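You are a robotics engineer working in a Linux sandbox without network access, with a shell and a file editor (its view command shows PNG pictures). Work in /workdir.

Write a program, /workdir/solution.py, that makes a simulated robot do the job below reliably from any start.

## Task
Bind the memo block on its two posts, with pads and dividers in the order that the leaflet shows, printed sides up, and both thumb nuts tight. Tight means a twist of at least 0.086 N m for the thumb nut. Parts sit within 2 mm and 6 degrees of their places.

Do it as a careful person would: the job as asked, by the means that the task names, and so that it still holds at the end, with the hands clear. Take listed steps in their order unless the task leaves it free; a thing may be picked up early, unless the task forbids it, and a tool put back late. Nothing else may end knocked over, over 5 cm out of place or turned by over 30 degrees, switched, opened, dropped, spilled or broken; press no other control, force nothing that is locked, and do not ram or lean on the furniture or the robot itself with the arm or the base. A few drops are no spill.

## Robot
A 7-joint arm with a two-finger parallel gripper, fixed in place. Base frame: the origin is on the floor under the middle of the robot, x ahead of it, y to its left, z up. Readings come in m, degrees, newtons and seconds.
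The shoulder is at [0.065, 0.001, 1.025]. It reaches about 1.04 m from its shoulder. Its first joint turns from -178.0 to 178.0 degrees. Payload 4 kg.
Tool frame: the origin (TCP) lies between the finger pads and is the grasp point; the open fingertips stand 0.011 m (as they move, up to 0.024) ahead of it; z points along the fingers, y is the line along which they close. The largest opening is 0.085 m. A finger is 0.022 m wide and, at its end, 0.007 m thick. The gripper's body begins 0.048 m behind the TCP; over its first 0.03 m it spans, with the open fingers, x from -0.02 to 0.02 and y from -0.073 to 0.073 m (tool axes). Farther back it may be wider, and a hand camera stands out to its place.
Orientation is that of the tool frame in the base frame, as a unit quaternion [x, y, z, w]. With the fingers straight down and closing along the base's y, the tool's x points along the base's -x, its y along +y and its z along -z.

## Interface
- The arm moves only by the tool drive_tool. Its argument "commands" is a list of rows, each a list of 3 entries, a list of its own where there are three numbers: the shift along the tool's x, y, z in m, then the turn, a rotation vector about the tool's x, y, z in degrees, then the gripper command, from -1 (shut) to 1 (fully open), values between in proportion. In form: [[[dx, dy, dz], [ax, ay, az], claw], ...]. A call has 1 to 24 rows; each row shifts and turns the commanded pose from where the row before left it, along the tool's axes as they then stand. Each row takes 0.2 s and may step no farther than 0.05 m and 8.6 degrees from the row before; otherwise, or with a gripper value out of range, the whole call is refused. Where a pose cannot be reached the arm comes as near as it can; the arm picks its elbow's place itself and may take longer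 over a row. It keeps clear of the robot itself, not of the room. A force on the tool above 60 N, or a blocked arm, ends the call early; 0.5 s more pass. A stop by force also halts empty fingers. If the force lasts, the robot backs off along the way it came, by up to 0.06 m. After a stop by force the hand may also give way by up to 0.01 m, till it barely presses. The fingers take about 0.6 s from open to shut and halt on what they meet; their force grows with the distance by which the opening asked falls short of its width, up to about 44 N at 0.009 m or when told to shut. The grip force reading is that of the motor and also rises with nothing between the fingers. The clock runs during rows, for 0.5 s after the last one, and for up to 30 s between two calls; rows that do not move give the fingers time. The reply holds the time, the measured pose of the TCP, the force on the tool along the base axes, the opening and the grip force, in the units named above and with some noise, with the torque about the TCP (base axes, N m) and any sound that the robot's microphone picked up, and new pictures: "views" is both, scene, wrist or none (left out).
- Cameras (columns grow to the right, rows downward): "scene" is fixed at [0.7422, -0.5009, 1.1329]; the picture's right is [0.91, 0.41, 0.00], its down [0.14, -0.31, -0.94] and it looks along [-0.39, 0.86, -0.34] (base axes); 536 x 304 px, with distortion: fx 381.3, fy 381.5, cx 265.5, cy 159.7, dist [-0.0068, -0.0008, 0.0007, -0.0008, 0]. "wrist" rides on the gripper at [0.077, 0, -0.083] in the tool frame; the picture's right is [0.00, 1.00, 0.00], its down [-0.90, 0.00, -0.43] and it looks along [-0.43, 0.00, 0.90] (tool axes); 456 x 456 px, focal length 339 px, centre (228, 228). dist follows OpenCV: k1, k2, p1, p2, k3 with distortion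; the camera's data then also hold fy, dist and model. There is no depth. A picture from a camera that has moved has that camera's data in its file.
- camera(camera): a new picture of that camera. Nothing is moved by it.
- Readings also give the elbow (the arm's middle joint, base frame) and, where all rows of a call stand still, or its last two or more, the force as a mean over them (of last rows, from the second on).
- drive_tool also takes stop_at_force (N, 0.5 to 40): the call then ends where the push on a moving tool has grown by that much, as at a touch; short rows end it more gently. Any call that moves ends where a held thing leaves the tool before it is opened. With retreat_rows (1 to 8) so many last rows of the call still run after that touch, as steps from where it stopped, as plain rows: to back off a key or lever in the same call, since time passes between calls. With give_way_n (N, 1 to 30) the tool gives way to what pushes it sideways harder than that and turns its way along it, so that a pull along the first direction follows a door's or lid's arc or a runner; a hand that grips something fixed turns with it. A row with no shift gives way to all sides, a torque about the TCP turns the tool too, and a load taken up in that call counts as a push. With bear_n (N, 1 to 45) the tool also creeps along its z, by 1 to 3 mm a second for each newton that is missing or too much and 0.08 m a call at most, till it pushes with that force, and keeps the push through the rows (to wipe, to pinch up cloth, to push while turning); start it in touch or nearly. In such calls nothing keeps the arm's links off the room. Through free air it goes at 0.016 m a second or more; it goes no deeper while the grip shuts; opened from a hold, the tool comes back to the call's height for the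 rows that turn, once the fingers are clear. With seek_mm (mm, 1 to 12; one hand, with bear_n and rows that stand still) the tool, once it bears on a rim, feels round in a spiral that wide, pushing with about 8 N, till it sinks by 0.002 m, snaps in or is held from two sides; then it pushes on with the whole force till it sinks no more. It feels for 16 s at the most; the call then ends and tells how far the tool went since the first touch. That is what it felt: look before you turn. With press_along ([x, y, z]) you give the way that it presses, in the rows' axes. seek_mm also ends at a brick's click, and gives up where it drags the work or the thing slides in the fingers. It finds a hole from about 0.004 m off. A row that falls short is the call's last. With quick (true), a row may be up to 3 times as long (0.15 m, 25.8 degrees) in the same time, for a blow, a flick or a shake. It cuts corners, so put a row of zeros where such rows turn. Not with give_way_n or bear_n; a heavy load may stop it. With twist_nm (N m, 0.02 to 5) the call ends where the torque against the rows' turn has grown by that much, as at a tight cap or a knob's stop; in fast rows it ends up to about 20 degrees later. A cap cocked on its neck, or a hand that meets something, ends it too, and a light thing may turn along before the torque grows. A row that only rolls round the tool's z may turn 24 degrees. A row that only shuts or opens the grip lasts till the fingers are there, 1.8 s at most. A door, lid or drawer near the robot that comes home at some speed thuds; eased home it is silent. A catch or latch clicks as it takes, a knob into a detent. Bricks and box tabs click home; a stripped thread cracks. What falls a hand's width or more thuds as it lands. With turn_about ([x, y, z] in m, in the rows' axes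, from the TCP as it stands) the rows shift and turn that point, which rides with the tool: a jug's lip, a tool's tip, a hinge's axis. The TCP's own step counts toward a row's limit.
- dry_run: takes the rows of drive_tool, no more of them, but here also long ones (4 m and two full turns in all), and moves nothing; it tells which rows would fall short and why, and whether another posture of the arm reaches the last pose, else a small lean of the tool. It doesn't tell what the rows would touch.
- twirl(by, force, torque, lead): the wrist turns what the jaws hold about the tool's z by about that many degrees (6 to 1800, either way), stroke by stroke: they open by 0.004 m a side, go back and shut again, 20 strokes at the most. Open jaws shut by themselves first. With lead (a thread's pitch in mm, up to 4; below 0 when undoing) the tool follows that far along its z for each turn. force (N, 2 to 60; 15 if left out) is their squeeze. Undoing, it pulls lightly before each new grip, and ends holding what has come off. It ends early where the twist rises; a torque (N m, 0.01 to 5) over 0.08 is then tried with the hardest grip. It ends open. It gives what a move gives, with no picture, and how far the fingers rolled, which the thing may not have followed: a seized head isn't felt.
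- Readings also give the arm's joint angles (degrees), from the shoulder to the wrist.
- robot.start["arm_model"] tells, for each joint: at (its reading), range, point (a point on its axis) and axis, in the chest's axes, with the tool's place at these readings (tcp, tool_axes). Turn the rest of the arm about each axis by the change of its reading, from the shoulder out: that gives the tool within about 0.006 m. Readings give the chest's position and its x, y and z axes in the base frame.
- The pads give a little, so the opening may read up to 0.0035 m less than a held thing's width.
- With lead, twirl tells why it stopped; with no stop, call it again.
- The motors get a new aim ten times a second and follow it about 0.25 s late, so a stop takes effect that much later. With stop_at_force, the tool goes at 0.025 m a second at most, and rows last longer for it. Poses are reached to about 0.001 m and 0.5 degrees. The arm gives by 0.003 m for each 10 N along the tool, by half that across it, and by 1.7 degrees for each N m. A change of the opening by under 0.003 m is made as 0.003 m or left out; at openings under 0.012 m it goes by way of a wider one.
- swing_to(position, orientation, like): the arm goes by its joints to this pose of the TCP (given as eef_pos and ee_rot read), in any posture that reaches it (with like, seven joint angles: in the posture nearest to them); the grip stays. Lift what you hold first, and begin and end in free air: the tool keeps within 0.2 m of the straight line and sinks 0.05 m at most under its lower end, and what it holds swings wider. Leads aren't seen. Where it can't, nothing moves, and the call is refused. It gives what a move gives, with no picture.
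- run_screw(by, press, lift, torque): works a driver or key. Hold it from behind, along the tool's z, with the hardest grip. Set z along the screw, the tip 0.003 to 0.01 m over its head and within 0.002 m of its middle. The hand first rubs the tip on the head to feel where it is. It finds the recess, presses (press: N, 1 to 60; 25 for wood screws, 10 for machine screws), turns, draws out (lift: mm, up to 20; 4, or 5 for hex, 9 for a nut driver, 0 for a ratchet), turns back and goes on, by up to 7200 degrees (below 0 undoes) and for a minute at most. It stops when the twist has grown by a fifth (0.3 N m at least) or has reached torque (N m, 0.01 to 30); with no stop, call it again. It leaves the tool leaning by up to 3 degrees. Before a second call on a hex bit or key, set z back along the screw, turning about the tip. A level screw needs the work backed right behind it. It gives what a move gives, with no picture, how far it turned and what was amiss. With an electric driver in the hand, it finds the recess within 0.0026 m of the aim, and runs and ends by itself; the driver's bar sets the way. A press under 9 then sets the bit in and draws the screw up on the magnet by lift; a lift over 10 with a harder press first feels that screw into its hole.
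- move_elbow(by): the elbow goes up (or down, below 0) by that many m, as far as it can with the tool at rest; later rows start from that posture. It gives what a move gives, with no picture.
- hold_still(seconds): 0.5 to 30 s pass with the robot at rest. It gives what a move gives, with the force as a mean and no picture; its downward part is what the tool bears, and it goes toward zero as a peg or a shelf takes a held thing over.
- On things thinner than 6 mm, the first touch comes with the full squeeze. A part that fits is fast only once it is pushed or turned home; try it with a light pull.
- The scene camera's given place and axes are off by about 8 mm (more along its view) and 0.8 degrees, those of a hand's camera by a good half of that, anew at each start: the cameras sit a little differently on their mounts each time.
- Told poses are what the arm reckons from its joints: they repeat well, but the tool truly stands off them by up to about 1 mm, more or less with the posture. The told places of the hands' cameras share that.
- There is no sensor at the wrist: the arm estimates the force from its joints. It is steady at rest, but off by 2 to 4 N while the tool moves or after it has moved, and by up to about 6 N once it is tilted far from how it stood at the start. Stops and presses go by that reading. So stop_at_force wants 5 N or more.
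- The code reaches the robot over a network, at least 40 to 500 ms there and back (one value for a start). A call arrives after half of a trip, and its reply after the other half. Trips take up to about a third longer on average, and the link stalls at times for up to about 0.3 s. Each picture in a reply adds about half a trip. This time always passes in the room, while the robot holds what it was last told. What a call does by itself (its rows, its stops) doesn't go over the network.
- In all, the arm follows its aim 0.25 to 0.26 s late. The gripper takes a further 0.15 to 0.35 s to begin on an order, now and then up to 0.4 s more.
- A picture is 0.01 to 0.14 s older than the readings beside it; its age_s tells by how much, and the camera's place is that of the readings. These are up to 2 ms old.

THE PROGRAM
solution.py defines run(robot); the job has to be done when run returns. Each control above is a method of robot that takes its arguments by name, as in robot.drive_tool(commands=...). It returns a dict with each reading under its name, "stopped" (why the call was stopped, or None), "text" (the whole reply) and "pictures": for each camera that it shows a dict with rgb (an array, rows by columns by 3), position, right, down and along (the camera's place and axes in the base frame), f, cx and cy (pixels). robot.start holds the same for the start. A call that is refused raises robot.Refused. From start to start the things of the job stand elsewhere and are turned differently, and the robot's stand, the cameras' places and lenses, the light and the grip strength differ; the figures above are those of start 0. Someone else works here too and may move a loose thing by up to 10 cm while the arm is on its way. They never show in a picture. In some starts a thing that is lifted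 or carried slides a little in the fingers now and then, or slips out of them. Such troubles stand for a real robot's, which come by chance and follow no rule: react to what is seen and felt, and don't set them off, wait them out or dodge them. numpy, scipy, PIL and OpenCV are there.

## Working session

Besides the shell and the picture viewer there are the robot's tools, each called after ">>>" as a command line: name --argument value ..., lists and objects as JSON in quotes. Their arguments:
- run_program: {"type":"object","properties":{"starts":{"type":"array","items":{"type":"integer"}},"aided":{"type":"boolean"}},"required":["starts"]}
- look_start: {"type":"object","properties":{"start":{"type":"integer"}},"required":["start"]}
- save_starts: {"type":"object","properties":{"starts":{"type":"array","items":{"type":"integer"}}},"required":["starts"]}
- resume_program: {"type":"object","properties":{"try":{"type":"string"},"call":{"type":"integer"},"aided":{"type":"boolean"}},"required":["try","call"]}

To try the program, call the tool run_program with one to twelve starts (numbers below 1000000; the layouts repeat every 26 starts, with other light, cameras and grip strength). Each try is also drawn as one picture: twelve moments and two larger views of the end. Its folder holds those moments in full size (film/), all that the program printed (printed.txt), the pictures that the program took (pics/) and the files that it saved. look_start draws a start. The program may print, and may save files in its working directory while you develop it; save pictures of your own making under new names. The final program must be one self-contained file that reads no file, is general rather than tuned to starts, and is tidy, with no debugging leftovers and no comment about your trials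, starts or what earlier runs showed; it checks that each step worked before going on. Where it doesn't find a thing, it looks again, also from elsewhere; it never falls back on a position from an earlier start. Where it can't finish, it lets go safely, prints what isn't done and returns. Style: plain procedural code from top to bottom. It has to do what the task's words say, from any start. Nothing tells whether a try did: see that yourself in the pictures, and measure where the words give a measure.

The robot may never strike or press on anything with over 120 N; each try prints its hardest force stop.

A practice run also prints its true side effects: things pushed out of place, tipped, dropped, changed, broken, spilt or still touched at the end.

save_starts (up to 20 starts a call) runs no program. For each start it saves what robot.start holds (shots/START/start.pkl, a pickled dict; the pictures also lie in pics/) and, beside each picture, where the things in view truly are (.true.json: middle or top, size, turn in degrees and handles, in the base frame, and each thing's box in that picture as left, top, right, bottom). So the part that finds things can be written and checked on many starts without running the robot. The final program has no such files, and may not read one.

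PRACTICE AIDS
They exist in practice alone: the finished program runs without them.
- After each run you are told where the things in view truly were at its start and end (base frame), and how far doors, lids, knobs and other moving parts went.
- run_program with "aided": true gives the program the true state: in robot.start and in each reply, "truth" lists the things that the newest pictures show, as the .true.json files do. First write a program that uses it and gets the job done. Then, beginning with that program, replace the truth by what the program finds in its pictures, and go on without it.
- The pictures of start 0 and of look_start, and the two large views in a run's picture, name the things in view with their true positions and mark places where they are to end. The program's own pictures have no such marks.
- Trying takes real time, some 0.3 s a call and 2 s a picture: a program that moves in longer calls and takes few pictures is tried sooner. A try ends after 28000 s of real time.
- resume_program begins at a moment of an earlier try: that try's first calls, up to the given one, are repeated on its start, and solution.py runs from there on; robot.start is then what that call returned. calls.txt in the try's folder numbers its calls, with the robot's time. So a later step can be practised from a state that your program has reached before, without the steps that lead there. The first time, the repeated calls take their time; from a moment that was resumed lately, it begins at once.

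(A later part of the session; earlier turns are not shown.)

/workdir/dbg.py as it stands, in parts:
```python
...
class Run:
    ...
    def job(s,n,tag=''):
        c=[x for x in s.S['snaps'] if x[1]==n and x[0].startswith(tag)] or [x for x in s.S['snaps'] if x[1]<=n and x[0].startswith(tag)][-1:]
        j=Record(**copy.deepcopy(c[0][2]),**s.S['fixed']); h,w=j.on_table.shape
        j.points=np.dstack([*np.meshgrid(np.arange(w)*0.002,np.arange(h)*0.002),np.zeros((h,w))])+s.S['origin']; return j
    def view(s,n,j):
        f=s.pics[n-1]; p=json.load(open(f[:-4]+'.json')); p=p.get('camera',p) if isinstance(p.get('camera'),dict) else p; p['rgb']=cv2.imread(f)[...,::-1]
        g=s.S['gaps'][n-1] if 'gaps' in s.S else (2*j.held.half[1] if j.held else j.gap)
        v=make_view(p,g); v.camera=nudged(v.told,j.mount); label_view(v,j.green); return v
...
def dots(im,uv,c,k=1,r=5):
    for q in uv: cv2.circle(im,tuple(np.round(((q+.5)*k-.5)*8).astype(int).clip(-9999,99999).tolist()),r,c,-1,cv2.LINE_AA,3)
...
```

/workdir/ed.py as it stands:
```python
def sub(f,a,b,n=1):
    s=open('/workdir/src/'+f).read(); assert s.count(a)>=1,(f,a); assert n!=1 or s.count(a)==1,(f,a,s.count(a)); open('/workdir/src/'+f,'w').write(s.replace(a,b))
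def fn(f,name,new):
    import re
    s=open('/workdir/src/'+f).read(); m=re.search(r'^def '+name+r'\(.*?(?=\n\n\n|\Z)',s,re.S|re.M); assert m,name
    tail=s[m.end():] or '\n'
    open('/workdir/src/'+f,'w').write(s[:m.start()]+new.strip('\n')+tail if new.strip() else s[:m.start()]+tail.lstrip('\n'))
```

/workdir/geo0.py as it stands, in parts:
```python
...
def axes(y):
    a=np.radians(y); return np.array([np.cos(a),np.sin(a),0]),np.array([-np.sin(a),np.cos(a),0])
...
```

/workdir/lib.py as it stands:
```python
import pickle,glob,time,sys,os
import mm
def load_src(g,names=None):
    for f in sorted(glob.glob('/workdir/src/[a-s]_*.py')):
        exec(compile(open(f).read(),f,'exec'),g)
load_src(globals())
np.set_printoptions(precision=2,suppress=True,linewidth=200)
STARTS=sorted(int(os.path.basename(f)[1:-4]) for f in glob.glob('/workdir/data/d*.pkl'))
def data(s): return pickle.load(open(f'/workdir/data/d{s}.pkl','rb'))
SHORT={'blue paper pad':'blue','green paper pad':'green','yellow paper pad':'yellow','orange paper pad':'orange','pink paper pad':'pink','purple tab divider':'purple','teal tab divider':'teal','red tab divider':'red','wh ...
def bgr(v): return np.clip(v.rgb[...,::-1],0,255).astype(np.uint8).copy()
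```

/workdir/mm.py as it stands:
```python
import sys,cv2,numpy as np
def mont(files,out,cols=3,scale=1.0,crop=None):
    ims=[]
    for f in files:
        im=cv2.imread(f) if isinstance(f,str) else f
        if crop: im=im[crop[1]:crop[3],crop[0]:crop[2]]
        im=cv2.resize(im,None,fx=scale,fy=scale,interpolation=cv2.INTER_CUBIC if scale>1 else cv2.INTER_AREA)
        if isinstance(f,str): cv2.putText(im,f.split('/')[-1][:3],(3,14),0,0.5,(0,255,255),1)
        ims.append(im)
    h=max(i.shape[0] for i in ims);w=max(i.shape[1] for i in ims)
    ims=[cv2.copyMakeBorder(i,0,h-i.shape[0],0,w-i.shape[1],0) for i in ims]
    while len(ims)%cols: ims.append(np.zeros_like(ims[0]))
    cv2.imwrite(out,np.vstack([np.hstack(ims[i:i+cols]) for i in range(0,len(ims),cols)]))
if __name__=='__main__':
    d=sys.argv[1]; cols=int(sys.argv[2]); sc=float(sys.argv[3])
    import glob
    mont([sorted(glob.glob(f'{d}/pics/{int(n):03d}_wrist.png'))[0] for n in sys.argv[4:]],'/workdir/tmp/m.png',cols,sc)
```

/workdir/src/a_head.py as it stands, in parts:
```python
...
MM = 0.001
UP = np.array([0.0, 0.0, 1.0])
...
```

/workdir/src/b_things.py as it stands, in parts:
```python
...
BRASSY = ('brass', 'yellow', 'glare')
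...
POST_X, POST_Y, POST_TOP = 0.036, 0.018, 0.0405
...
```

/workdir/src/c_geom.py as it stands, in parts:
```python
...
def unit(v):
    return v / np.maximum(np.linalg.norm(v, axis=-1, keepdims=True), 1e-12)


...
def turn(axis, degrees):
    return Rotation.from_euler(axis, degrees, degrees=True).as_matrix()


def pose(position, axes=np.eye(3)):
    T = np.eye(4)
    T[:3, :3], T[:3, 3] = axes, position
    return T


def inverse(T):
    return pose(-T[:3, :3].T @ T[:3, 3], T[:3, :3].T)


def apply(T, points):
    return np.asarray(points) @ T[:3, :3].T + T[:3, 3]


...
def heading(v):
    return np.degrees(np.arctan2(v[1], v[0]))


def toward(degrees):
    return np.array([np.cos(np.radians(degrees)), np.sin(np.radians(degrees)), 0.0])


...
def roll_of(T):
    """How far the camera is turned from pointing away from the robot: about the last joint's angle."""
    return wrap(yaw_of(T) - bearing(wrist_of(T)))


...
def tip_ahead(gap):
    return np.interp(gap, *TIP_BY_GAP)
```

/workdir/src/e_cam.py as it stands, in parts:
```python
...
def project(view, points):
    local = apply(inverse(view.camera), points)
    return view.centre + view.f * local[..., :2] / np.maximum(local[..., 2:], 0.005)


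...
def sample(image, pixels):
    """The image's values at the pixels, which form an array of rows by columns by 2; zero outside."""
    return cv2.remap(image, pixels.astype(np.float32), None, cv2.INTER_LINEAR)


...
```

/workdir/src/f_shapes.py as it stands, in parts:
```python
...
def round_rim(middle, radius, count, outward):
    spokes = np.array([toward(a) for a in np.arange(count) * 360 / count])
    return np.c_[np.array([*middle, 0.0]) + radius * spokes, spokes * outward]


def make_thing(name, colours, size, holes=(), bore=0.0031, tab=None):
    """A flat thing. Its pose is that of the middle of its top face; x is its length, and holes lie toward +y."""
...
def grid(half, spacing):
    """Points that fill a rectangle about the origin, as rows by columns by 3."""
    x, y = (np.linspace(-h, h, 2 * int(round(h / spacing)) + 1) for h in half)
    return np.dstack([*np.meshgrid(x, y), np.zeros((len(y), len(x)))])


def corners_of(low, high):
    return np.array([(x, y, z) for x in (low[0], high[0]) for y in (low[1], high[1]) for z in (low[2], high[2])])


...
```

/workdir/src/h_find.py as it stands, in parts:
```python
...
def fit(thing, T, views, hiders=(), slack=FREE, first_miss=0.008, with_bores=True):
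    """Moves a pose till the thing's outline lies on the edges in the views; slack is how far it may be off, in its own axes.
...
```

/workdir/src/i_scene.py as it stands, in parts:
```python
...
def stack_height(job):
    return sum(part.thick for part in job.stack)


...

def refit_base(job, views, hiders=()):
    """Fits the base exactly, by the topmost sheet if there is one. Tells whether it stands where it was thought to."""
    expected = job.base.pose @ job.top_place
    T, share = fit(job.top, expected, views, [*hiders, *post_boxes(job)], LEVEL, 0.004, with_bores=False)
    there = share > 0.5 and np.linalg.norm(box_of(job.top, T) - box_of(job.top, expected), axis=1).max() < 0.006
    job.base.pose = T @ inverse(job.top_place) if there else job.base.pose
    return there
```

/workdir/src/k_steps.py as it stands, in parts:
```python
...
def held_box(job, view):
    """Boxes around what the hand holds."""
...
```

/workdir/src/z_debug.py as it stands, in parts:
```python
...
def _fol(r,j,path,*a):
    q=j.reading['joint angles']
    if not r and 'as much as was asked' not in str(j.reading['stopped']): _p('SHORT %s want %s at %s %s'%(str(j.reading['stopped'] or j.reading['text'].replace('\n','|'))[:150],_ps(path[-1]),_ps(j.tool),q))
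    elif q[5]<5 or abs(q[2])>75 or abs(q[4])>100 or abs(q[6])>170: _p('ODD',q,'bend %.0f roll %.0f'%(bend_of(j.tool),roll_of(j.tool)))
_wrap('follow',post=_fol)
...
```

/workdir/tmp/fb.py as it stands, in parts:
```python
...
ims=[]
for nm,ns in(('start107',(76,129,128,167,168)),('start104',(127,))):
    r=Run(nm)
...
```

View /workdir/tmp/m.png

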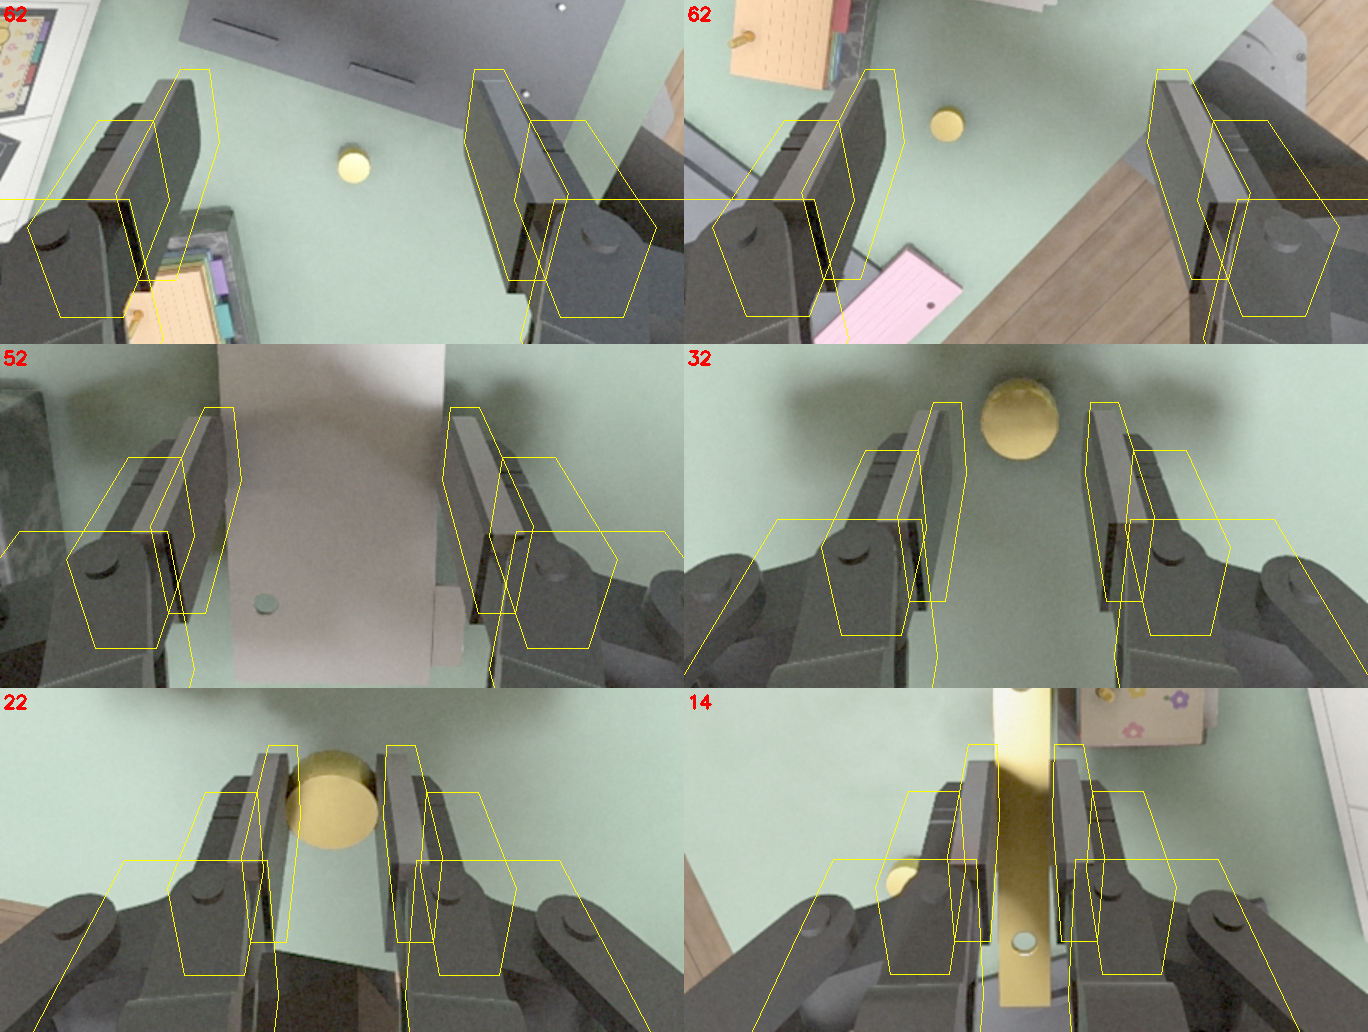

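```bash
cd /workdir; python3 - <<'E'
from ed import *
fn('f_shapes.py','finger_boxes','''
def finger_boxes(gap):
    """The corners of the boxes that hold the fingers, in the tool's axes."""
    tip, inner = tip_ahead(gap), gap / 2
    boxes = [corners_of((-0.011, inner, tip - 0.038), (0.011, inner + 0.007, tip)),
             corners_of((-0.011, inner + 0.007, tip - 0.045), (0.011, inner + 0.018, tip - 0.014)),
             corners_of((-0.018, inner, tip - 0.075), (0.018, inner + 0.028, tip - 0.044))]
    return boxes + [box * [1, -1, 1] for box in boxes]
''')
fn('g_see.py','clear_of','''
def clear_of(view, boxes):
    """A mask of the pixels that neither the fingers nor these boxes hide. With None for the boxes, nothing is hidden."""
    mask = np.ones(view.rgb.shape[:2], np.uint8)
    for box in [] if boxes is None else [*(apply(view.tool, b) for b in finger_boxes(view.gap)), *boxes]:
        depths = apply(inverse(view.camera), box)[:, 2] - 0.01
        cuts = [a + (b - a) * p / (p - q) for a, p in zip(box, depths) for b, q in zip(box, depths) if p > 0 > q]
        front = np.array([*box[depths > 0], *cuts])
        if len(front) > 2:
            cv2.fillConvexPoly(mask, cv2.convexHull(np.round(project(view, front)).astype(np.int32)), 0)
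    return mask.astype(np.float32)
''')
open('src/h_find.py','a').write('''

def post_scores(view, post, shifts, length, clear):
    """How well the outline of a post lies on edges in the view, for each shift from the pose of its tip."""
    away = heading(apply(inverse(post), view.camera[:3, 3])) + 180
    spots = [(0.0017, 0, angle) for angle in range(0, 360, 30)] + [(0.0025, 0.001, away + angle) for angle in range(-75, 76, 15)]
    spots += [(0.0025, down, away + angle) for angle in (-90, 90) for down in np.linspace(0.001, length - 0.001, 10)]
    normals = np.array([toward(angle) for _, _, angle in spots])
    points = np.array([radius * toward(angle) - down * UP for radius, down, angle in spots])
    along = unit(project(view, apply(post, points + np.cross(UP, normals) * MM)) - project(view, apply(post, points)))
    pixels, across = project(view, apply(post, points + shifts.reshape(-1, 1, 3))), 0.6 * along[:, ::-1] * [-1, 1]
    slope = np.linalg.norm(sample(view.rgb, pixels + across) - sample(view.rgb, pixels - across), axis=2)
    return np.mean(np.sqrt(slope) * sample(clear, pixels), axis=1).reshape(shifts.shape[:2])
''')
open('src/i_scene.py','a').write('''

def fit_posts(job, view, hiders=()):
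    """The pose of the base, made exact by the outlines of its posts."""
    shifts, clear = grid((0.0025, 0.0025), 0.0001), clear_of(view, hiders)
    posts = [(x, POST_Y, POST_TOP) for x in (-POST_X, POST_X) if x not in job.nuts_on]
    scores = [post_scores(view, job.base.pose @ pose(post), shifts, min(POST_TOP - stack_height(job), 0.02), clear) for post in posts]
    column = np.argmax(sum(score.max(axis=0) for score in scores))
    found = [shifts[np.argmax(score[:, column]), column] for score in scores]
    swing = (found[-1][1] - found[0][1]) / (2 * POST_X)
    job.dbg = scores
    return job.base.pose @ pose(np.mean(found, axis=0) + (POST_Y * swing, 0, 0), turn('z', np.degrees(swing)))
''')
E
cat > tmp/t.py <<'E'
from dbg import *
ims=[]
for nm in('start104','start107'):
    r=Run(nm); S=r.S['snaps']
    for i,(tag,n,_) in enumerate(S):
        if not tag.startswith('refit_base'): continue
        j=r.job(n,'refit_base'); j.base.pose=S[i+1][2]['base'].pose; v=r.view(n,j)
        T=fit_posts(j,v,held_box(j,v)); d=inverse(j.base.pose)@T
        print(nm,n,len(j.stack),'%.1f %.1f y%.2f'%(*(T[:2,3]*1000),heading(T[:3,0])),'  moved %.1f %.1f'%tuple(d[:2,3]*1000),' peak',['%.1f/%.1f'%(s.max(),np.median(s)) for s in j.dbg], 'roll %.0f'%roll_of(v.tool))
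        if nm=='start107' or len(j.stack) in(5,7,10):
          for x in (POST_X,-POST_X):
            w=16;k=5;c=project(v,apply(T,(x,POST_Y,POST_TOP-.003))); x0,y0=np.round(c).astype(int)-w
            im=cv2.copyMakeBorder(bgr(v),50,50,50,50,0)[y0+50:y0+50+2*w,x0+50:x0+50+2*w]
            im=cv2.resize(np.clip(255*(im/max(im.max(),1))**0.7,0,255).astype(np.uint8),None,fx=k,fy=k,interpolation=cv2.INTER_CUBIC)
            dots(im,project(v,apply(T,round_rim((x,POST_Y),.0017,12,1)[:,:3]+POST_TOP*UP))-[x0,y0],(0,0,255),k,7)
            cv2.putText(im,str(n),(3,14),0,.5,(255,0,0),1); ims.append(im)
mm.mont(ims[:50],'tmp/m.png',10,1)
E
python3 - < tmp/t.py
```

```text
start104 13 0 393.1 420.8 y117.80   moved 0.4 -0.0  peak ['7.0/3.7', '6.4/3.6'] roll 77
start104 20 1 392.8 420.8 y117.72   moved 0.5 0.9  peak ['6.0/3.4', '9.4/4.0'] roll 77
start104 27 2 393.2 421.0 y117.60   moved 0.2 1.0  peak ['8.3/3.6', '6.8/3.6'] roll -130
start104 30 2 393.2 421.0 y117.61   moved 0.2 0.9  peak ['8.2/3.7', '7.4/3.4'] roll -134
start104 37 2 393.4 421.1 y118.13   moved 0.3 1.0  peak ['8.5/3.7', '6.6/3.5'] roll -130
start104 40 2 393.3 421.1 y118.14   moved 0.3 1.0  peak ['8.5/3.7', '6.5/3.4'] roll -130
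start104 43 2 393.5 421.0 y118.06   moved 0.3 1.0  peak ['8.4/3.6', '6.5/3.4'] roll -130
start104 50 2 393.6 421.2 y118.06   moved 0.4 1.0  peak ['8.7/3.7', '6.7/3.6'] roll -129
start104 62 3 393.6 421.2 y118.11   moved -0.5 1.1  peak ['9.6/3.9', '6.3/3.2'] roll -130
start104 69 4 393.8 420.7 y118.30   moved -0.4 0.7  peak ['7.0/3.8', '7.7/3.7'] roll 76
start104 76 5 393.6 421.3 y118.13   moved 0.4 1.1  peak ['8.7/3.6', '5.9/3.2'] roll -129
start104 79 5 393.7 421.4 y118.10   moved 0.4 1.0  peak ['9.4/3.5', '6.7/3.2'] roll -130
start104 82 5 393.6 420.9 y118.32   moved 0.5 1.1  peak ['9.4/3.8', '5.7/3.0'] roll -129
start104 89 5 393.8 420.9 y118.20   moved 0.6 0.8  peak ['5.1/3.0', '8.4/3.4'] roll 77
start104 96 6 394.0 420.8 y118.26   moved 0.6 0.6  peak ['5.9/3.0', '6.0/3.4'] roll 85
start104 99 6 393.8 420.8 y118.37   moved 0.8 0.5  peak ['5.9/3.1', '6.0/3.5'] roll 85
start104 106 7 394.1 420.8 y118.44   moved 0.5 0.5  peak ['5.2/3.1', '8.2/3.6'] roll 78
start104 113 8 393.7 420.7 y118.03   moved 0.7 0.6  peak ['5.2/3.1', '9.3/3.9'] roll 78
start104 120 9 393.8 420.6 y118.08   moved -0.1 0.1  peak ['5.6/3.6', '8.7/3.9'] roll 76
start107 13 0 357.8 462.2 y-16.82   moved -1.1 0.7  peak ['5.7/3.4', '7.0/3.8'] roll -84
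start107 20 1 358.9 462.8 y-15.05   moved -0.1 0.6  peak ['6.3/3.3', '7.3/4.0'] roll -84
start107 27 2 359.6 462.9 y-14.27   moved 0.4 1.1  peak ['6.4/3.7', '7.4/4.3'] roll -82
start107 34 3 358.7 463.0 y-15.72   moved 0.2 0.3  peak ['7.5/3.8', '6.8/4.3'] roll 124
start107 41 3 358.9 463.3 y-15.23   moved 0.3 0.4  peak ['7.5/3.8', '6.9/4.5'] roll 123
start107 48 4 359.4 462.8 y-14.32   moved 0.3 1.4  peak ['6.0/3.6', '7.1/4.4'] roll -83
start107 56 5 358.6 463.0 y-15.53   moved 0.3 0.2  peak ['8.3/4.0', '7.7/4.6'] roll 124
start107 63 6 359.3 463.1 y-14.60   moved 1.0 -0.0  peak ['6.9/3.6', '6.9/3.9'] roll 128
start107 66 6 359.2 463.3 y-14.58   moved 1.0 0.0  peak ['6.7/3.7', '6.8/4.0'] roll 129
start107 69 6 359.4 463.2 y-14.71   moved 1.2 0.3  peak ['6.6/3.7', '6.8/4.0'] roll 129
start107 80 7 359.3 462.8 y-14.26   moved -0.1 0.9  peak ['7.1/4.1', '8.5/4.7'] roll -83
start107 84 7 359.6 462.7 y-14.15   moved -0.1 0.7  peak ['6.2/3.5', '7.1/4.0'] roll -82
start107 88 7 359.8 462.6 y-14.14   moved -0.1 0.8  peak ['6.5/3.8', '8.0/4.4'] roll -82
start107 97 7 359.6 462.6 y-14.15   moved -0.1 0.9  peak ['6.4/3.6', '7.6/4.3'] roll -83
start107 102 7 359.4 462.6 y-14.24   moved -0.1 0.7  peak ['6.5/3.7', '7.7/4.3'] roll -83
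start107 106 7 359.4 462.7 y-14.11   moved -0.2 0.8  peak ['5.6/3.4', '6.9/3.5'] roll -78
start107 116 7 359.2 462.7 y-14.88   moved -0.4 0.8  peak ['6.6/3.8', '7.6/4.4'] roll -84
start107 120 7 359.6 462.8 y-14.33   moved -0.1 0.9  peak ['6.8/3.8', '7.8/4.5'] roll -83
start107 124 7 359.2 462.6 y-14.39   moved -0.3 0.9  peak ['6.4/3.7', '7.9/4.0'] roll -79
start107 133 7 359.3 462.7 y-14.65   moved -0.3 0.9  peak ['6.7/3.8', '8.3/4.5'] roll -83
start107 145 8 359.1 463.1 y-15.19   moved -0.6 0.5  peak ['8.4/4.5', '9.0/5.0'] roll 124
start107 155 9 359.1 463.1 y-14.71   moved -0.1 1.1  peak ['8.8/4.4', '9.3/5.4'] roll -90
start107 162 10 360.0 461.3 y-12.17   moved 1.4 -0.1  peak ['6.2/3.9', '9.6/4.8'] roll -85
```

View /workdir/tmp/m.png

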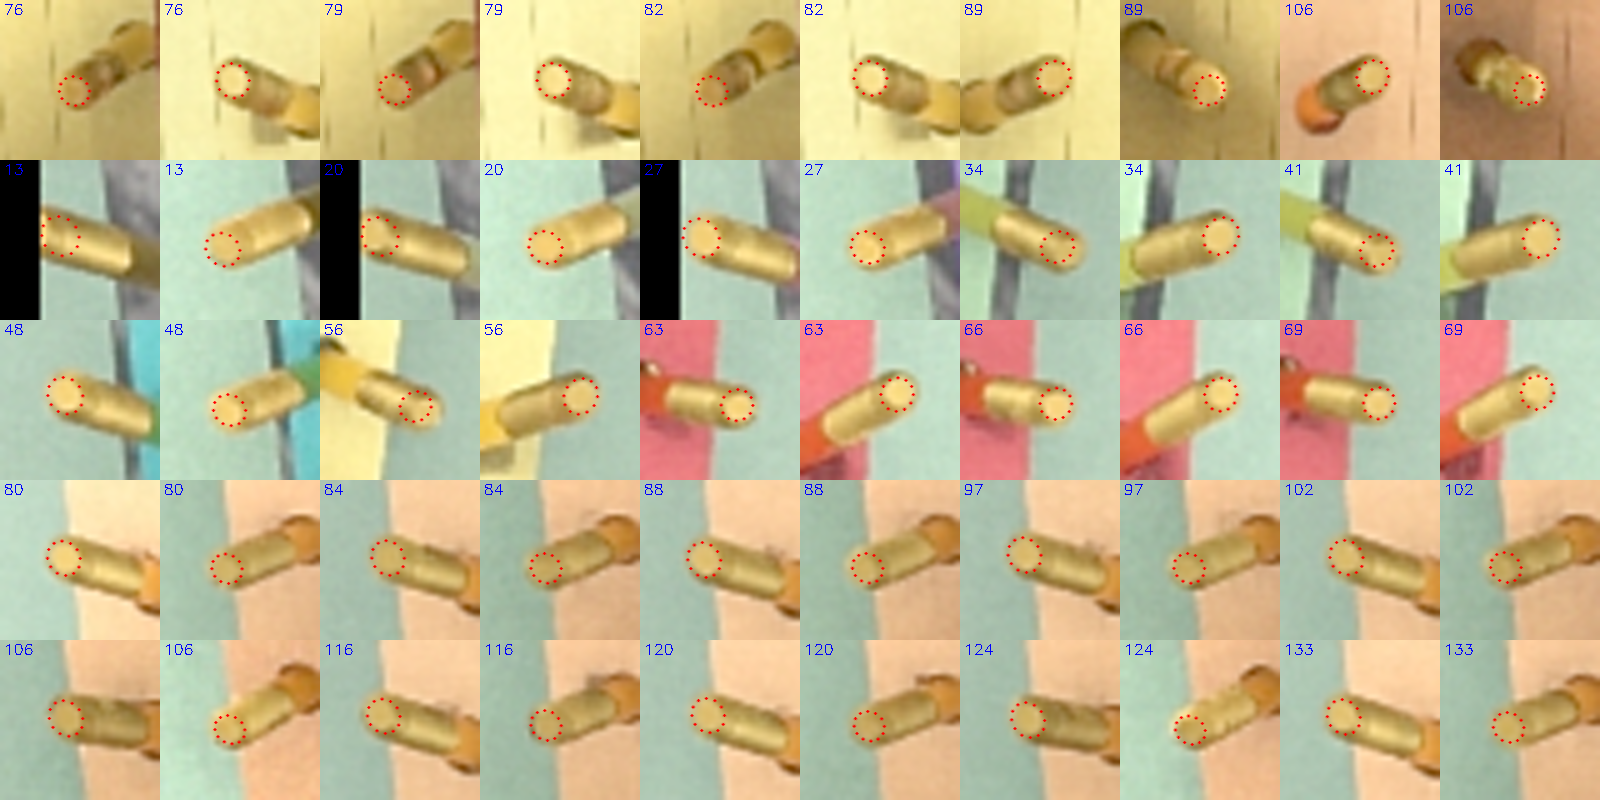

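```bash
cd /workdir; cat > tmp/t.py <<'E'
from dbg import *
import lib
def mk(disc,pen,R=0.0025,drop=0.001):
  def post_scores(view, post, shifts, length, clear):
    away = heading(apply(inverse(post), view.camera[:3, 3])) + 180
    spots = [(R, drop, away + angle) for angle in range(-80, 81, 10)]
    spots += [(R, down, away + angle) for angle in (-90, 90) for down in np.linspace(0.001, length - 0.001, 10)]
    n=len(spots); spots+=[(0.0017, 0, angle) for angle in range(0, 360, 30)]
    normals = np.array([toward(angle) for _, _, angle in spots])
    points = np.array([radius * toward(angle) - down * UP for radius, down, angle in spots])
    along = unit(project(view, apply(post, points + np.cross(UP, normals) * MM)) - project(view, apply(post, points)))
    pixels, across = project(view, apply(post, points + shifts.reshape(-1, 1, 3))), along[:, ::-1] * [-1, 1]
    a,b,c=(sample(view.rgb, pixels + k*across) for k in(-.75,.75,2.25))
    s=np.sqrt(np.linalg.norm(a-b,axis=2)); o=np.sqrt(np.linalg.norm(b-c,axis=2))
    s[:,:n]-=pen*o[:,:n]; s[:,n:]*=disc
    return np.mean(s * sample(clear, pixels), axis=1).reshape(shifts.shape[:2])
  return post_scores
C=[]
for nm in('start104','start107'):
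    r=Run(nm); S=r.S['snaps']
    for i,(tag,n,_) in enumerate(S):
        if not tag.startswith('refit_base'): continue
        j=r.job(n,'refit_base'); j.base.pose=S[i+1][2]['base'].pose; v=r.view(n,j); C.append((nm,n,j,v))
for nm,n,j,v in C:
    o=[]
    for a in((1,0),(0,0),(0,.5),(.5,.5),(0,1)):
        lib.post_scores=mk(*a); T=fit_posts(j,v,held_box(j,v)); q=apply(T,(0,POST_Y,0))*1000
        o.append('%.1f %.1f %6.2f'%(q[0],q[1],heading(T[:3,0])))
    if n not in(30,40,43,79,84,88,97,102,66,99,120,124):print(nm[-3:],n,' | '.join(o),'%.0f'%roll_of(v.tool))
E
python3 - < tmp/t.py
```

```text
104 13 377.2 412.4 117.80 | 377.1 412.4 117.88 | 377.2 412.4 117.80 | 377.2 412.4 117.80 | 377.2 412.4 117.88 77
104 20 376.8 412.4 117.80 | 376.8 412.4 117.72 | 376.8 412.4 117.80 | 376.9 412.4 117.72 | 376.9 412.5 117.80 77
104 27 377.2 412.7 117.60 | 376.9 412.6 117.20 | 377.3 412.6 117.68 | 377.3 412.6 117.68 | 377.4 412.6 117.84 -130
104 37 377.5 412.6 118.21 | 377.3 412.6 117.82 | 377.6 412.6 118.29 | 377.6 412.6 118.13 | 377.7 412.6 118.29 -130
104 50 377.7 412.7 117.98 | 377.4 412.7 117.74 | 377.8 412.7 118.14 | 377.8 412.6 118.06 | 377.9 412.7 118.14 -129
104 62 377.7 412.7 118.19 | 377.6 412.7 118.27 | 377.7 412.7 118.19 | 377.7 412.7 118.11 | 377.7 412.6 118.27 -130
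104 69 377.9 412.2 118.30 | 377.8 412.1 118.46 | 377.9 412.2 118.22 | 378.0 412.2 118.30 | 378.0 412.3 118.06 76
104 76 377.7 412.8 118.21 | 377.7 412.9 117.97 | 377.8 412.8 118.13 | 377.8 412.8 118.13 | 377.8 412.8 118.13 -129
104 82 377.7 412.2 118.56 | 377.6 412.1 118.72 | 377.8 412.4 118.08 | 377.9 412.4 118.16 | 377.9 412.4 118.00 -129
104 89 377.9 412.5 118.20 | 377.8 412.4 118.12 | 377.8 412.4 118.04 | 377.9 412.5 118.04 | 377.9 412.4 117.96 77
104 96 378.1 412.2 118.34 | 378.1 412.1 118.50 | 378.0 412.2 118.50 | 378.1 412.2 118.42 | 378.0 412.2 118.50 85
104 106 378.3 412.2 118.44 | 378.1 412.3 118.28 | 378.1 412.3 118.28 | 378.1 412.3 118.28 | 378.1 412.3 118.28 78
104 113 377.8 412.2 118.11 | 377.8 412.1 118.19 | 377.8 412.3 118.19 | 377.8 412.3 118.03 | 377.9 412.3 118.19 78
107 13 363.0 479.3 -16.66 | 362.9 479.2 -16.58 | 363.0 479.4 -16.74 | 363.0 479.4 -16.74 | 363.0 479.5 -16.82 -84
107 20 363.6 480.1 -15.21 | 363.6 479.8 -14.73 | 363.6 480.2 -15.21 | 363.6 480.2 -15.21 | 363.6 480.3 -15.21 -84
107 27 364.0 480.4 -14.27 | 364.0 480.2 -13.95 | 364.0 480.2 -13.87 | 364.0 480.3 -13.95 | 363.0 479.5 -17.13 -82
107 34 363.7 480.4 -15.16 | 363.8 480.2 -14.93 | 364.2 479.4 -12.22 | 363.6 480.3 -15.64 | 364.2 479.5 -12.14 124
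107 41 363.8 480.8 -14.91 | 363.7 480.3 -14.52 | 364.1 479.6 -12.13 | 364.1 479.6 -12.13 | 364.1 479.7 -12.21 123
107 48 363.8 480.2 -14.40 | 363.8 480.1 -14.24 | 363.8 480.2 -14.24 | 363.8 480.3 -14.32 | 363.8 480.3 -14.40 -83
107 56 363.6 480.7 -15.05 | 363.6 480.2 -14.41 | 364.1 479.5 -11.87 | 363.5 480.6 -15.29 | 364.2 479.5 -11.79 124
107 63 363.8 480.4 -14.52 | 363.7 480.2 -14.68 | 364.1 480.3 -13.56 | 364.1 480.3 -13.56 | 363.4 480.9 -15.00 128
107 69 363.9 480.5 -14.71 | 363.6 480.0 -14.47 | 363.8 480.2 -13.68 | 363.5 480.6 -14.79 | 363.4 480.7 -14.87 129
107 80 363.7 480.1 -14.26 | 363.7 480.1 -14.18 | 363.7 480.1 -14.10 | 363.7 480.1 -14.10 | 363.7 480.1 -14.10 -83
107 106 363.8 480.2 -14.11 | 363.8 480.1 -14.11 | 363.8 480.2 -13.95 | 363.8 480.2 -14.03 | 363.9 480.3 -14.03 -78
107 116 363.9 480.2 -14.96 | 363.7 479.7 -14.56 | 363.8 480.1 -15.12 | 363.9 480.3 -14.80 | 363.1 479.4 -16.95 -84
107 133 364.0 480.1 -14.50 | 363.7 479.8 -15.05 | 363.9 479.8 -13.78 | 364.0 480.2 -14.42 | 363.0 479.5 -17.60 -83
107 145 363.9 480.3 -14.31 | 363.8 480.2 -14.55 | 364.2 479.5 -12.00 | 364.2 479.5 -12.00 | 364.4 479.6 -11.76 124
107 155 363.7 480.4 -14.63 | 363.6 480.3 -14.63 | 363.6 480.3 -14.63 | 363.6 480.4 -14.71 | 363.6 480.3 -14.79 -90
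107 162 363.7 478.8 -12.17 | 363.9 479.9 -14.08 | 363.7 478.9 -12.25 | 363.7 478.8 -12.09 | 363.7 479.0 -12.33 -85
```

```bash
cd /workdir; cat > tmp/t.py <<'E'
from dbg import *
r=Run('start107'); j=r.job(167,'best_grasp'); nut=[t for t in j.loose if t.name=='nut'][0]
vs=[r.view(n,j) for n in(166,167)]; ims=[]
def crop(v,T,th,w=45,k=5):
    c=project(v,T[:3,3]); x0,y0=np.round(c).astype(int)-w
    im=cv2.resize(bgr(v)[y0:y0+2*w,x0:x0+2*w],None,fx=k,fy=k,interpolation=cv2.INTER_CUBIC); im=np.clip(255*(im/max(im.max(),1))**0.7,0,255).astype(np.uint8)
    for z,col in((0,(0,0,255)),(.013,(255,0,0))): dots(im,project(v,apply(T,th.rim[::2,:3]-z*UP))-[x0,y0],col,k,9)
    return im
T0=nut.pose.copy(); T0[2,3]=j.table_z+.013
for R in(.011,.0107,.0104):
  for th in(.013,0):
    n=make_thing('nut',(*BRASSY,'cream','white','orange'),(2*R,2*R,th))
    o=[]
    for V in(vs,vs[:1],vs[1:]):
        T,sh=fit(n,T0,V,(),(.02,.02,.02,1e-4,1e-4,1e-4),.003); o.append('%s %.2f'%(T[:3,3]*1000,sh))
    print(R,th,*o)
T,_=fit(nut,T0,vs,(),(.02,.02,1e-5,1e-4,1e-4,1e-4),.003)
ims=[crop(v,T,nut) for v in vs]
j=r.job(168,'refit_held'); v=r.view(168,j); ims.append(crop(v,v.tool@j.grip,nut))
mm.mont(ims,'tmp/m.png',3,1); print(j.table_z)
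E
python3 - < tmp/t.py
```

```text
0.011 0.013 [252.36 392.08 751.66] 0.79 [251.9  392.41 744.13] 1.00 [250.99 390.86 748.15] 0.83
0.011 0 [252.3 392.1 751.6] 0.85 [251.99 392.41 744.63] 1.00 [252.38 392.17 751.94] 0.88
0.0107 0.013 [252.56 392.33 753.04] 0.88 [252.3  392.39 749.62] 1.00 [251.58 391.45 750.55] 0.92
0.0107 0 [252.59 392.37 753.04] 0.95 [252.39 392.39 750.08] 1.00 [253.44 393.19 755.59] 0.88
0.0104 0.013 [252.61 392.38 754.03] 0.96 [252.7  392.37 755.07] 1.00 [252.46 392.31 753.71] 0.90
0.0104 0 [252.7  392.41 754.18] 0.88 [252.79 392.36 755.57] 1.00 [254.52 394.23 759.27] 0.88
0.7402777056640398
```

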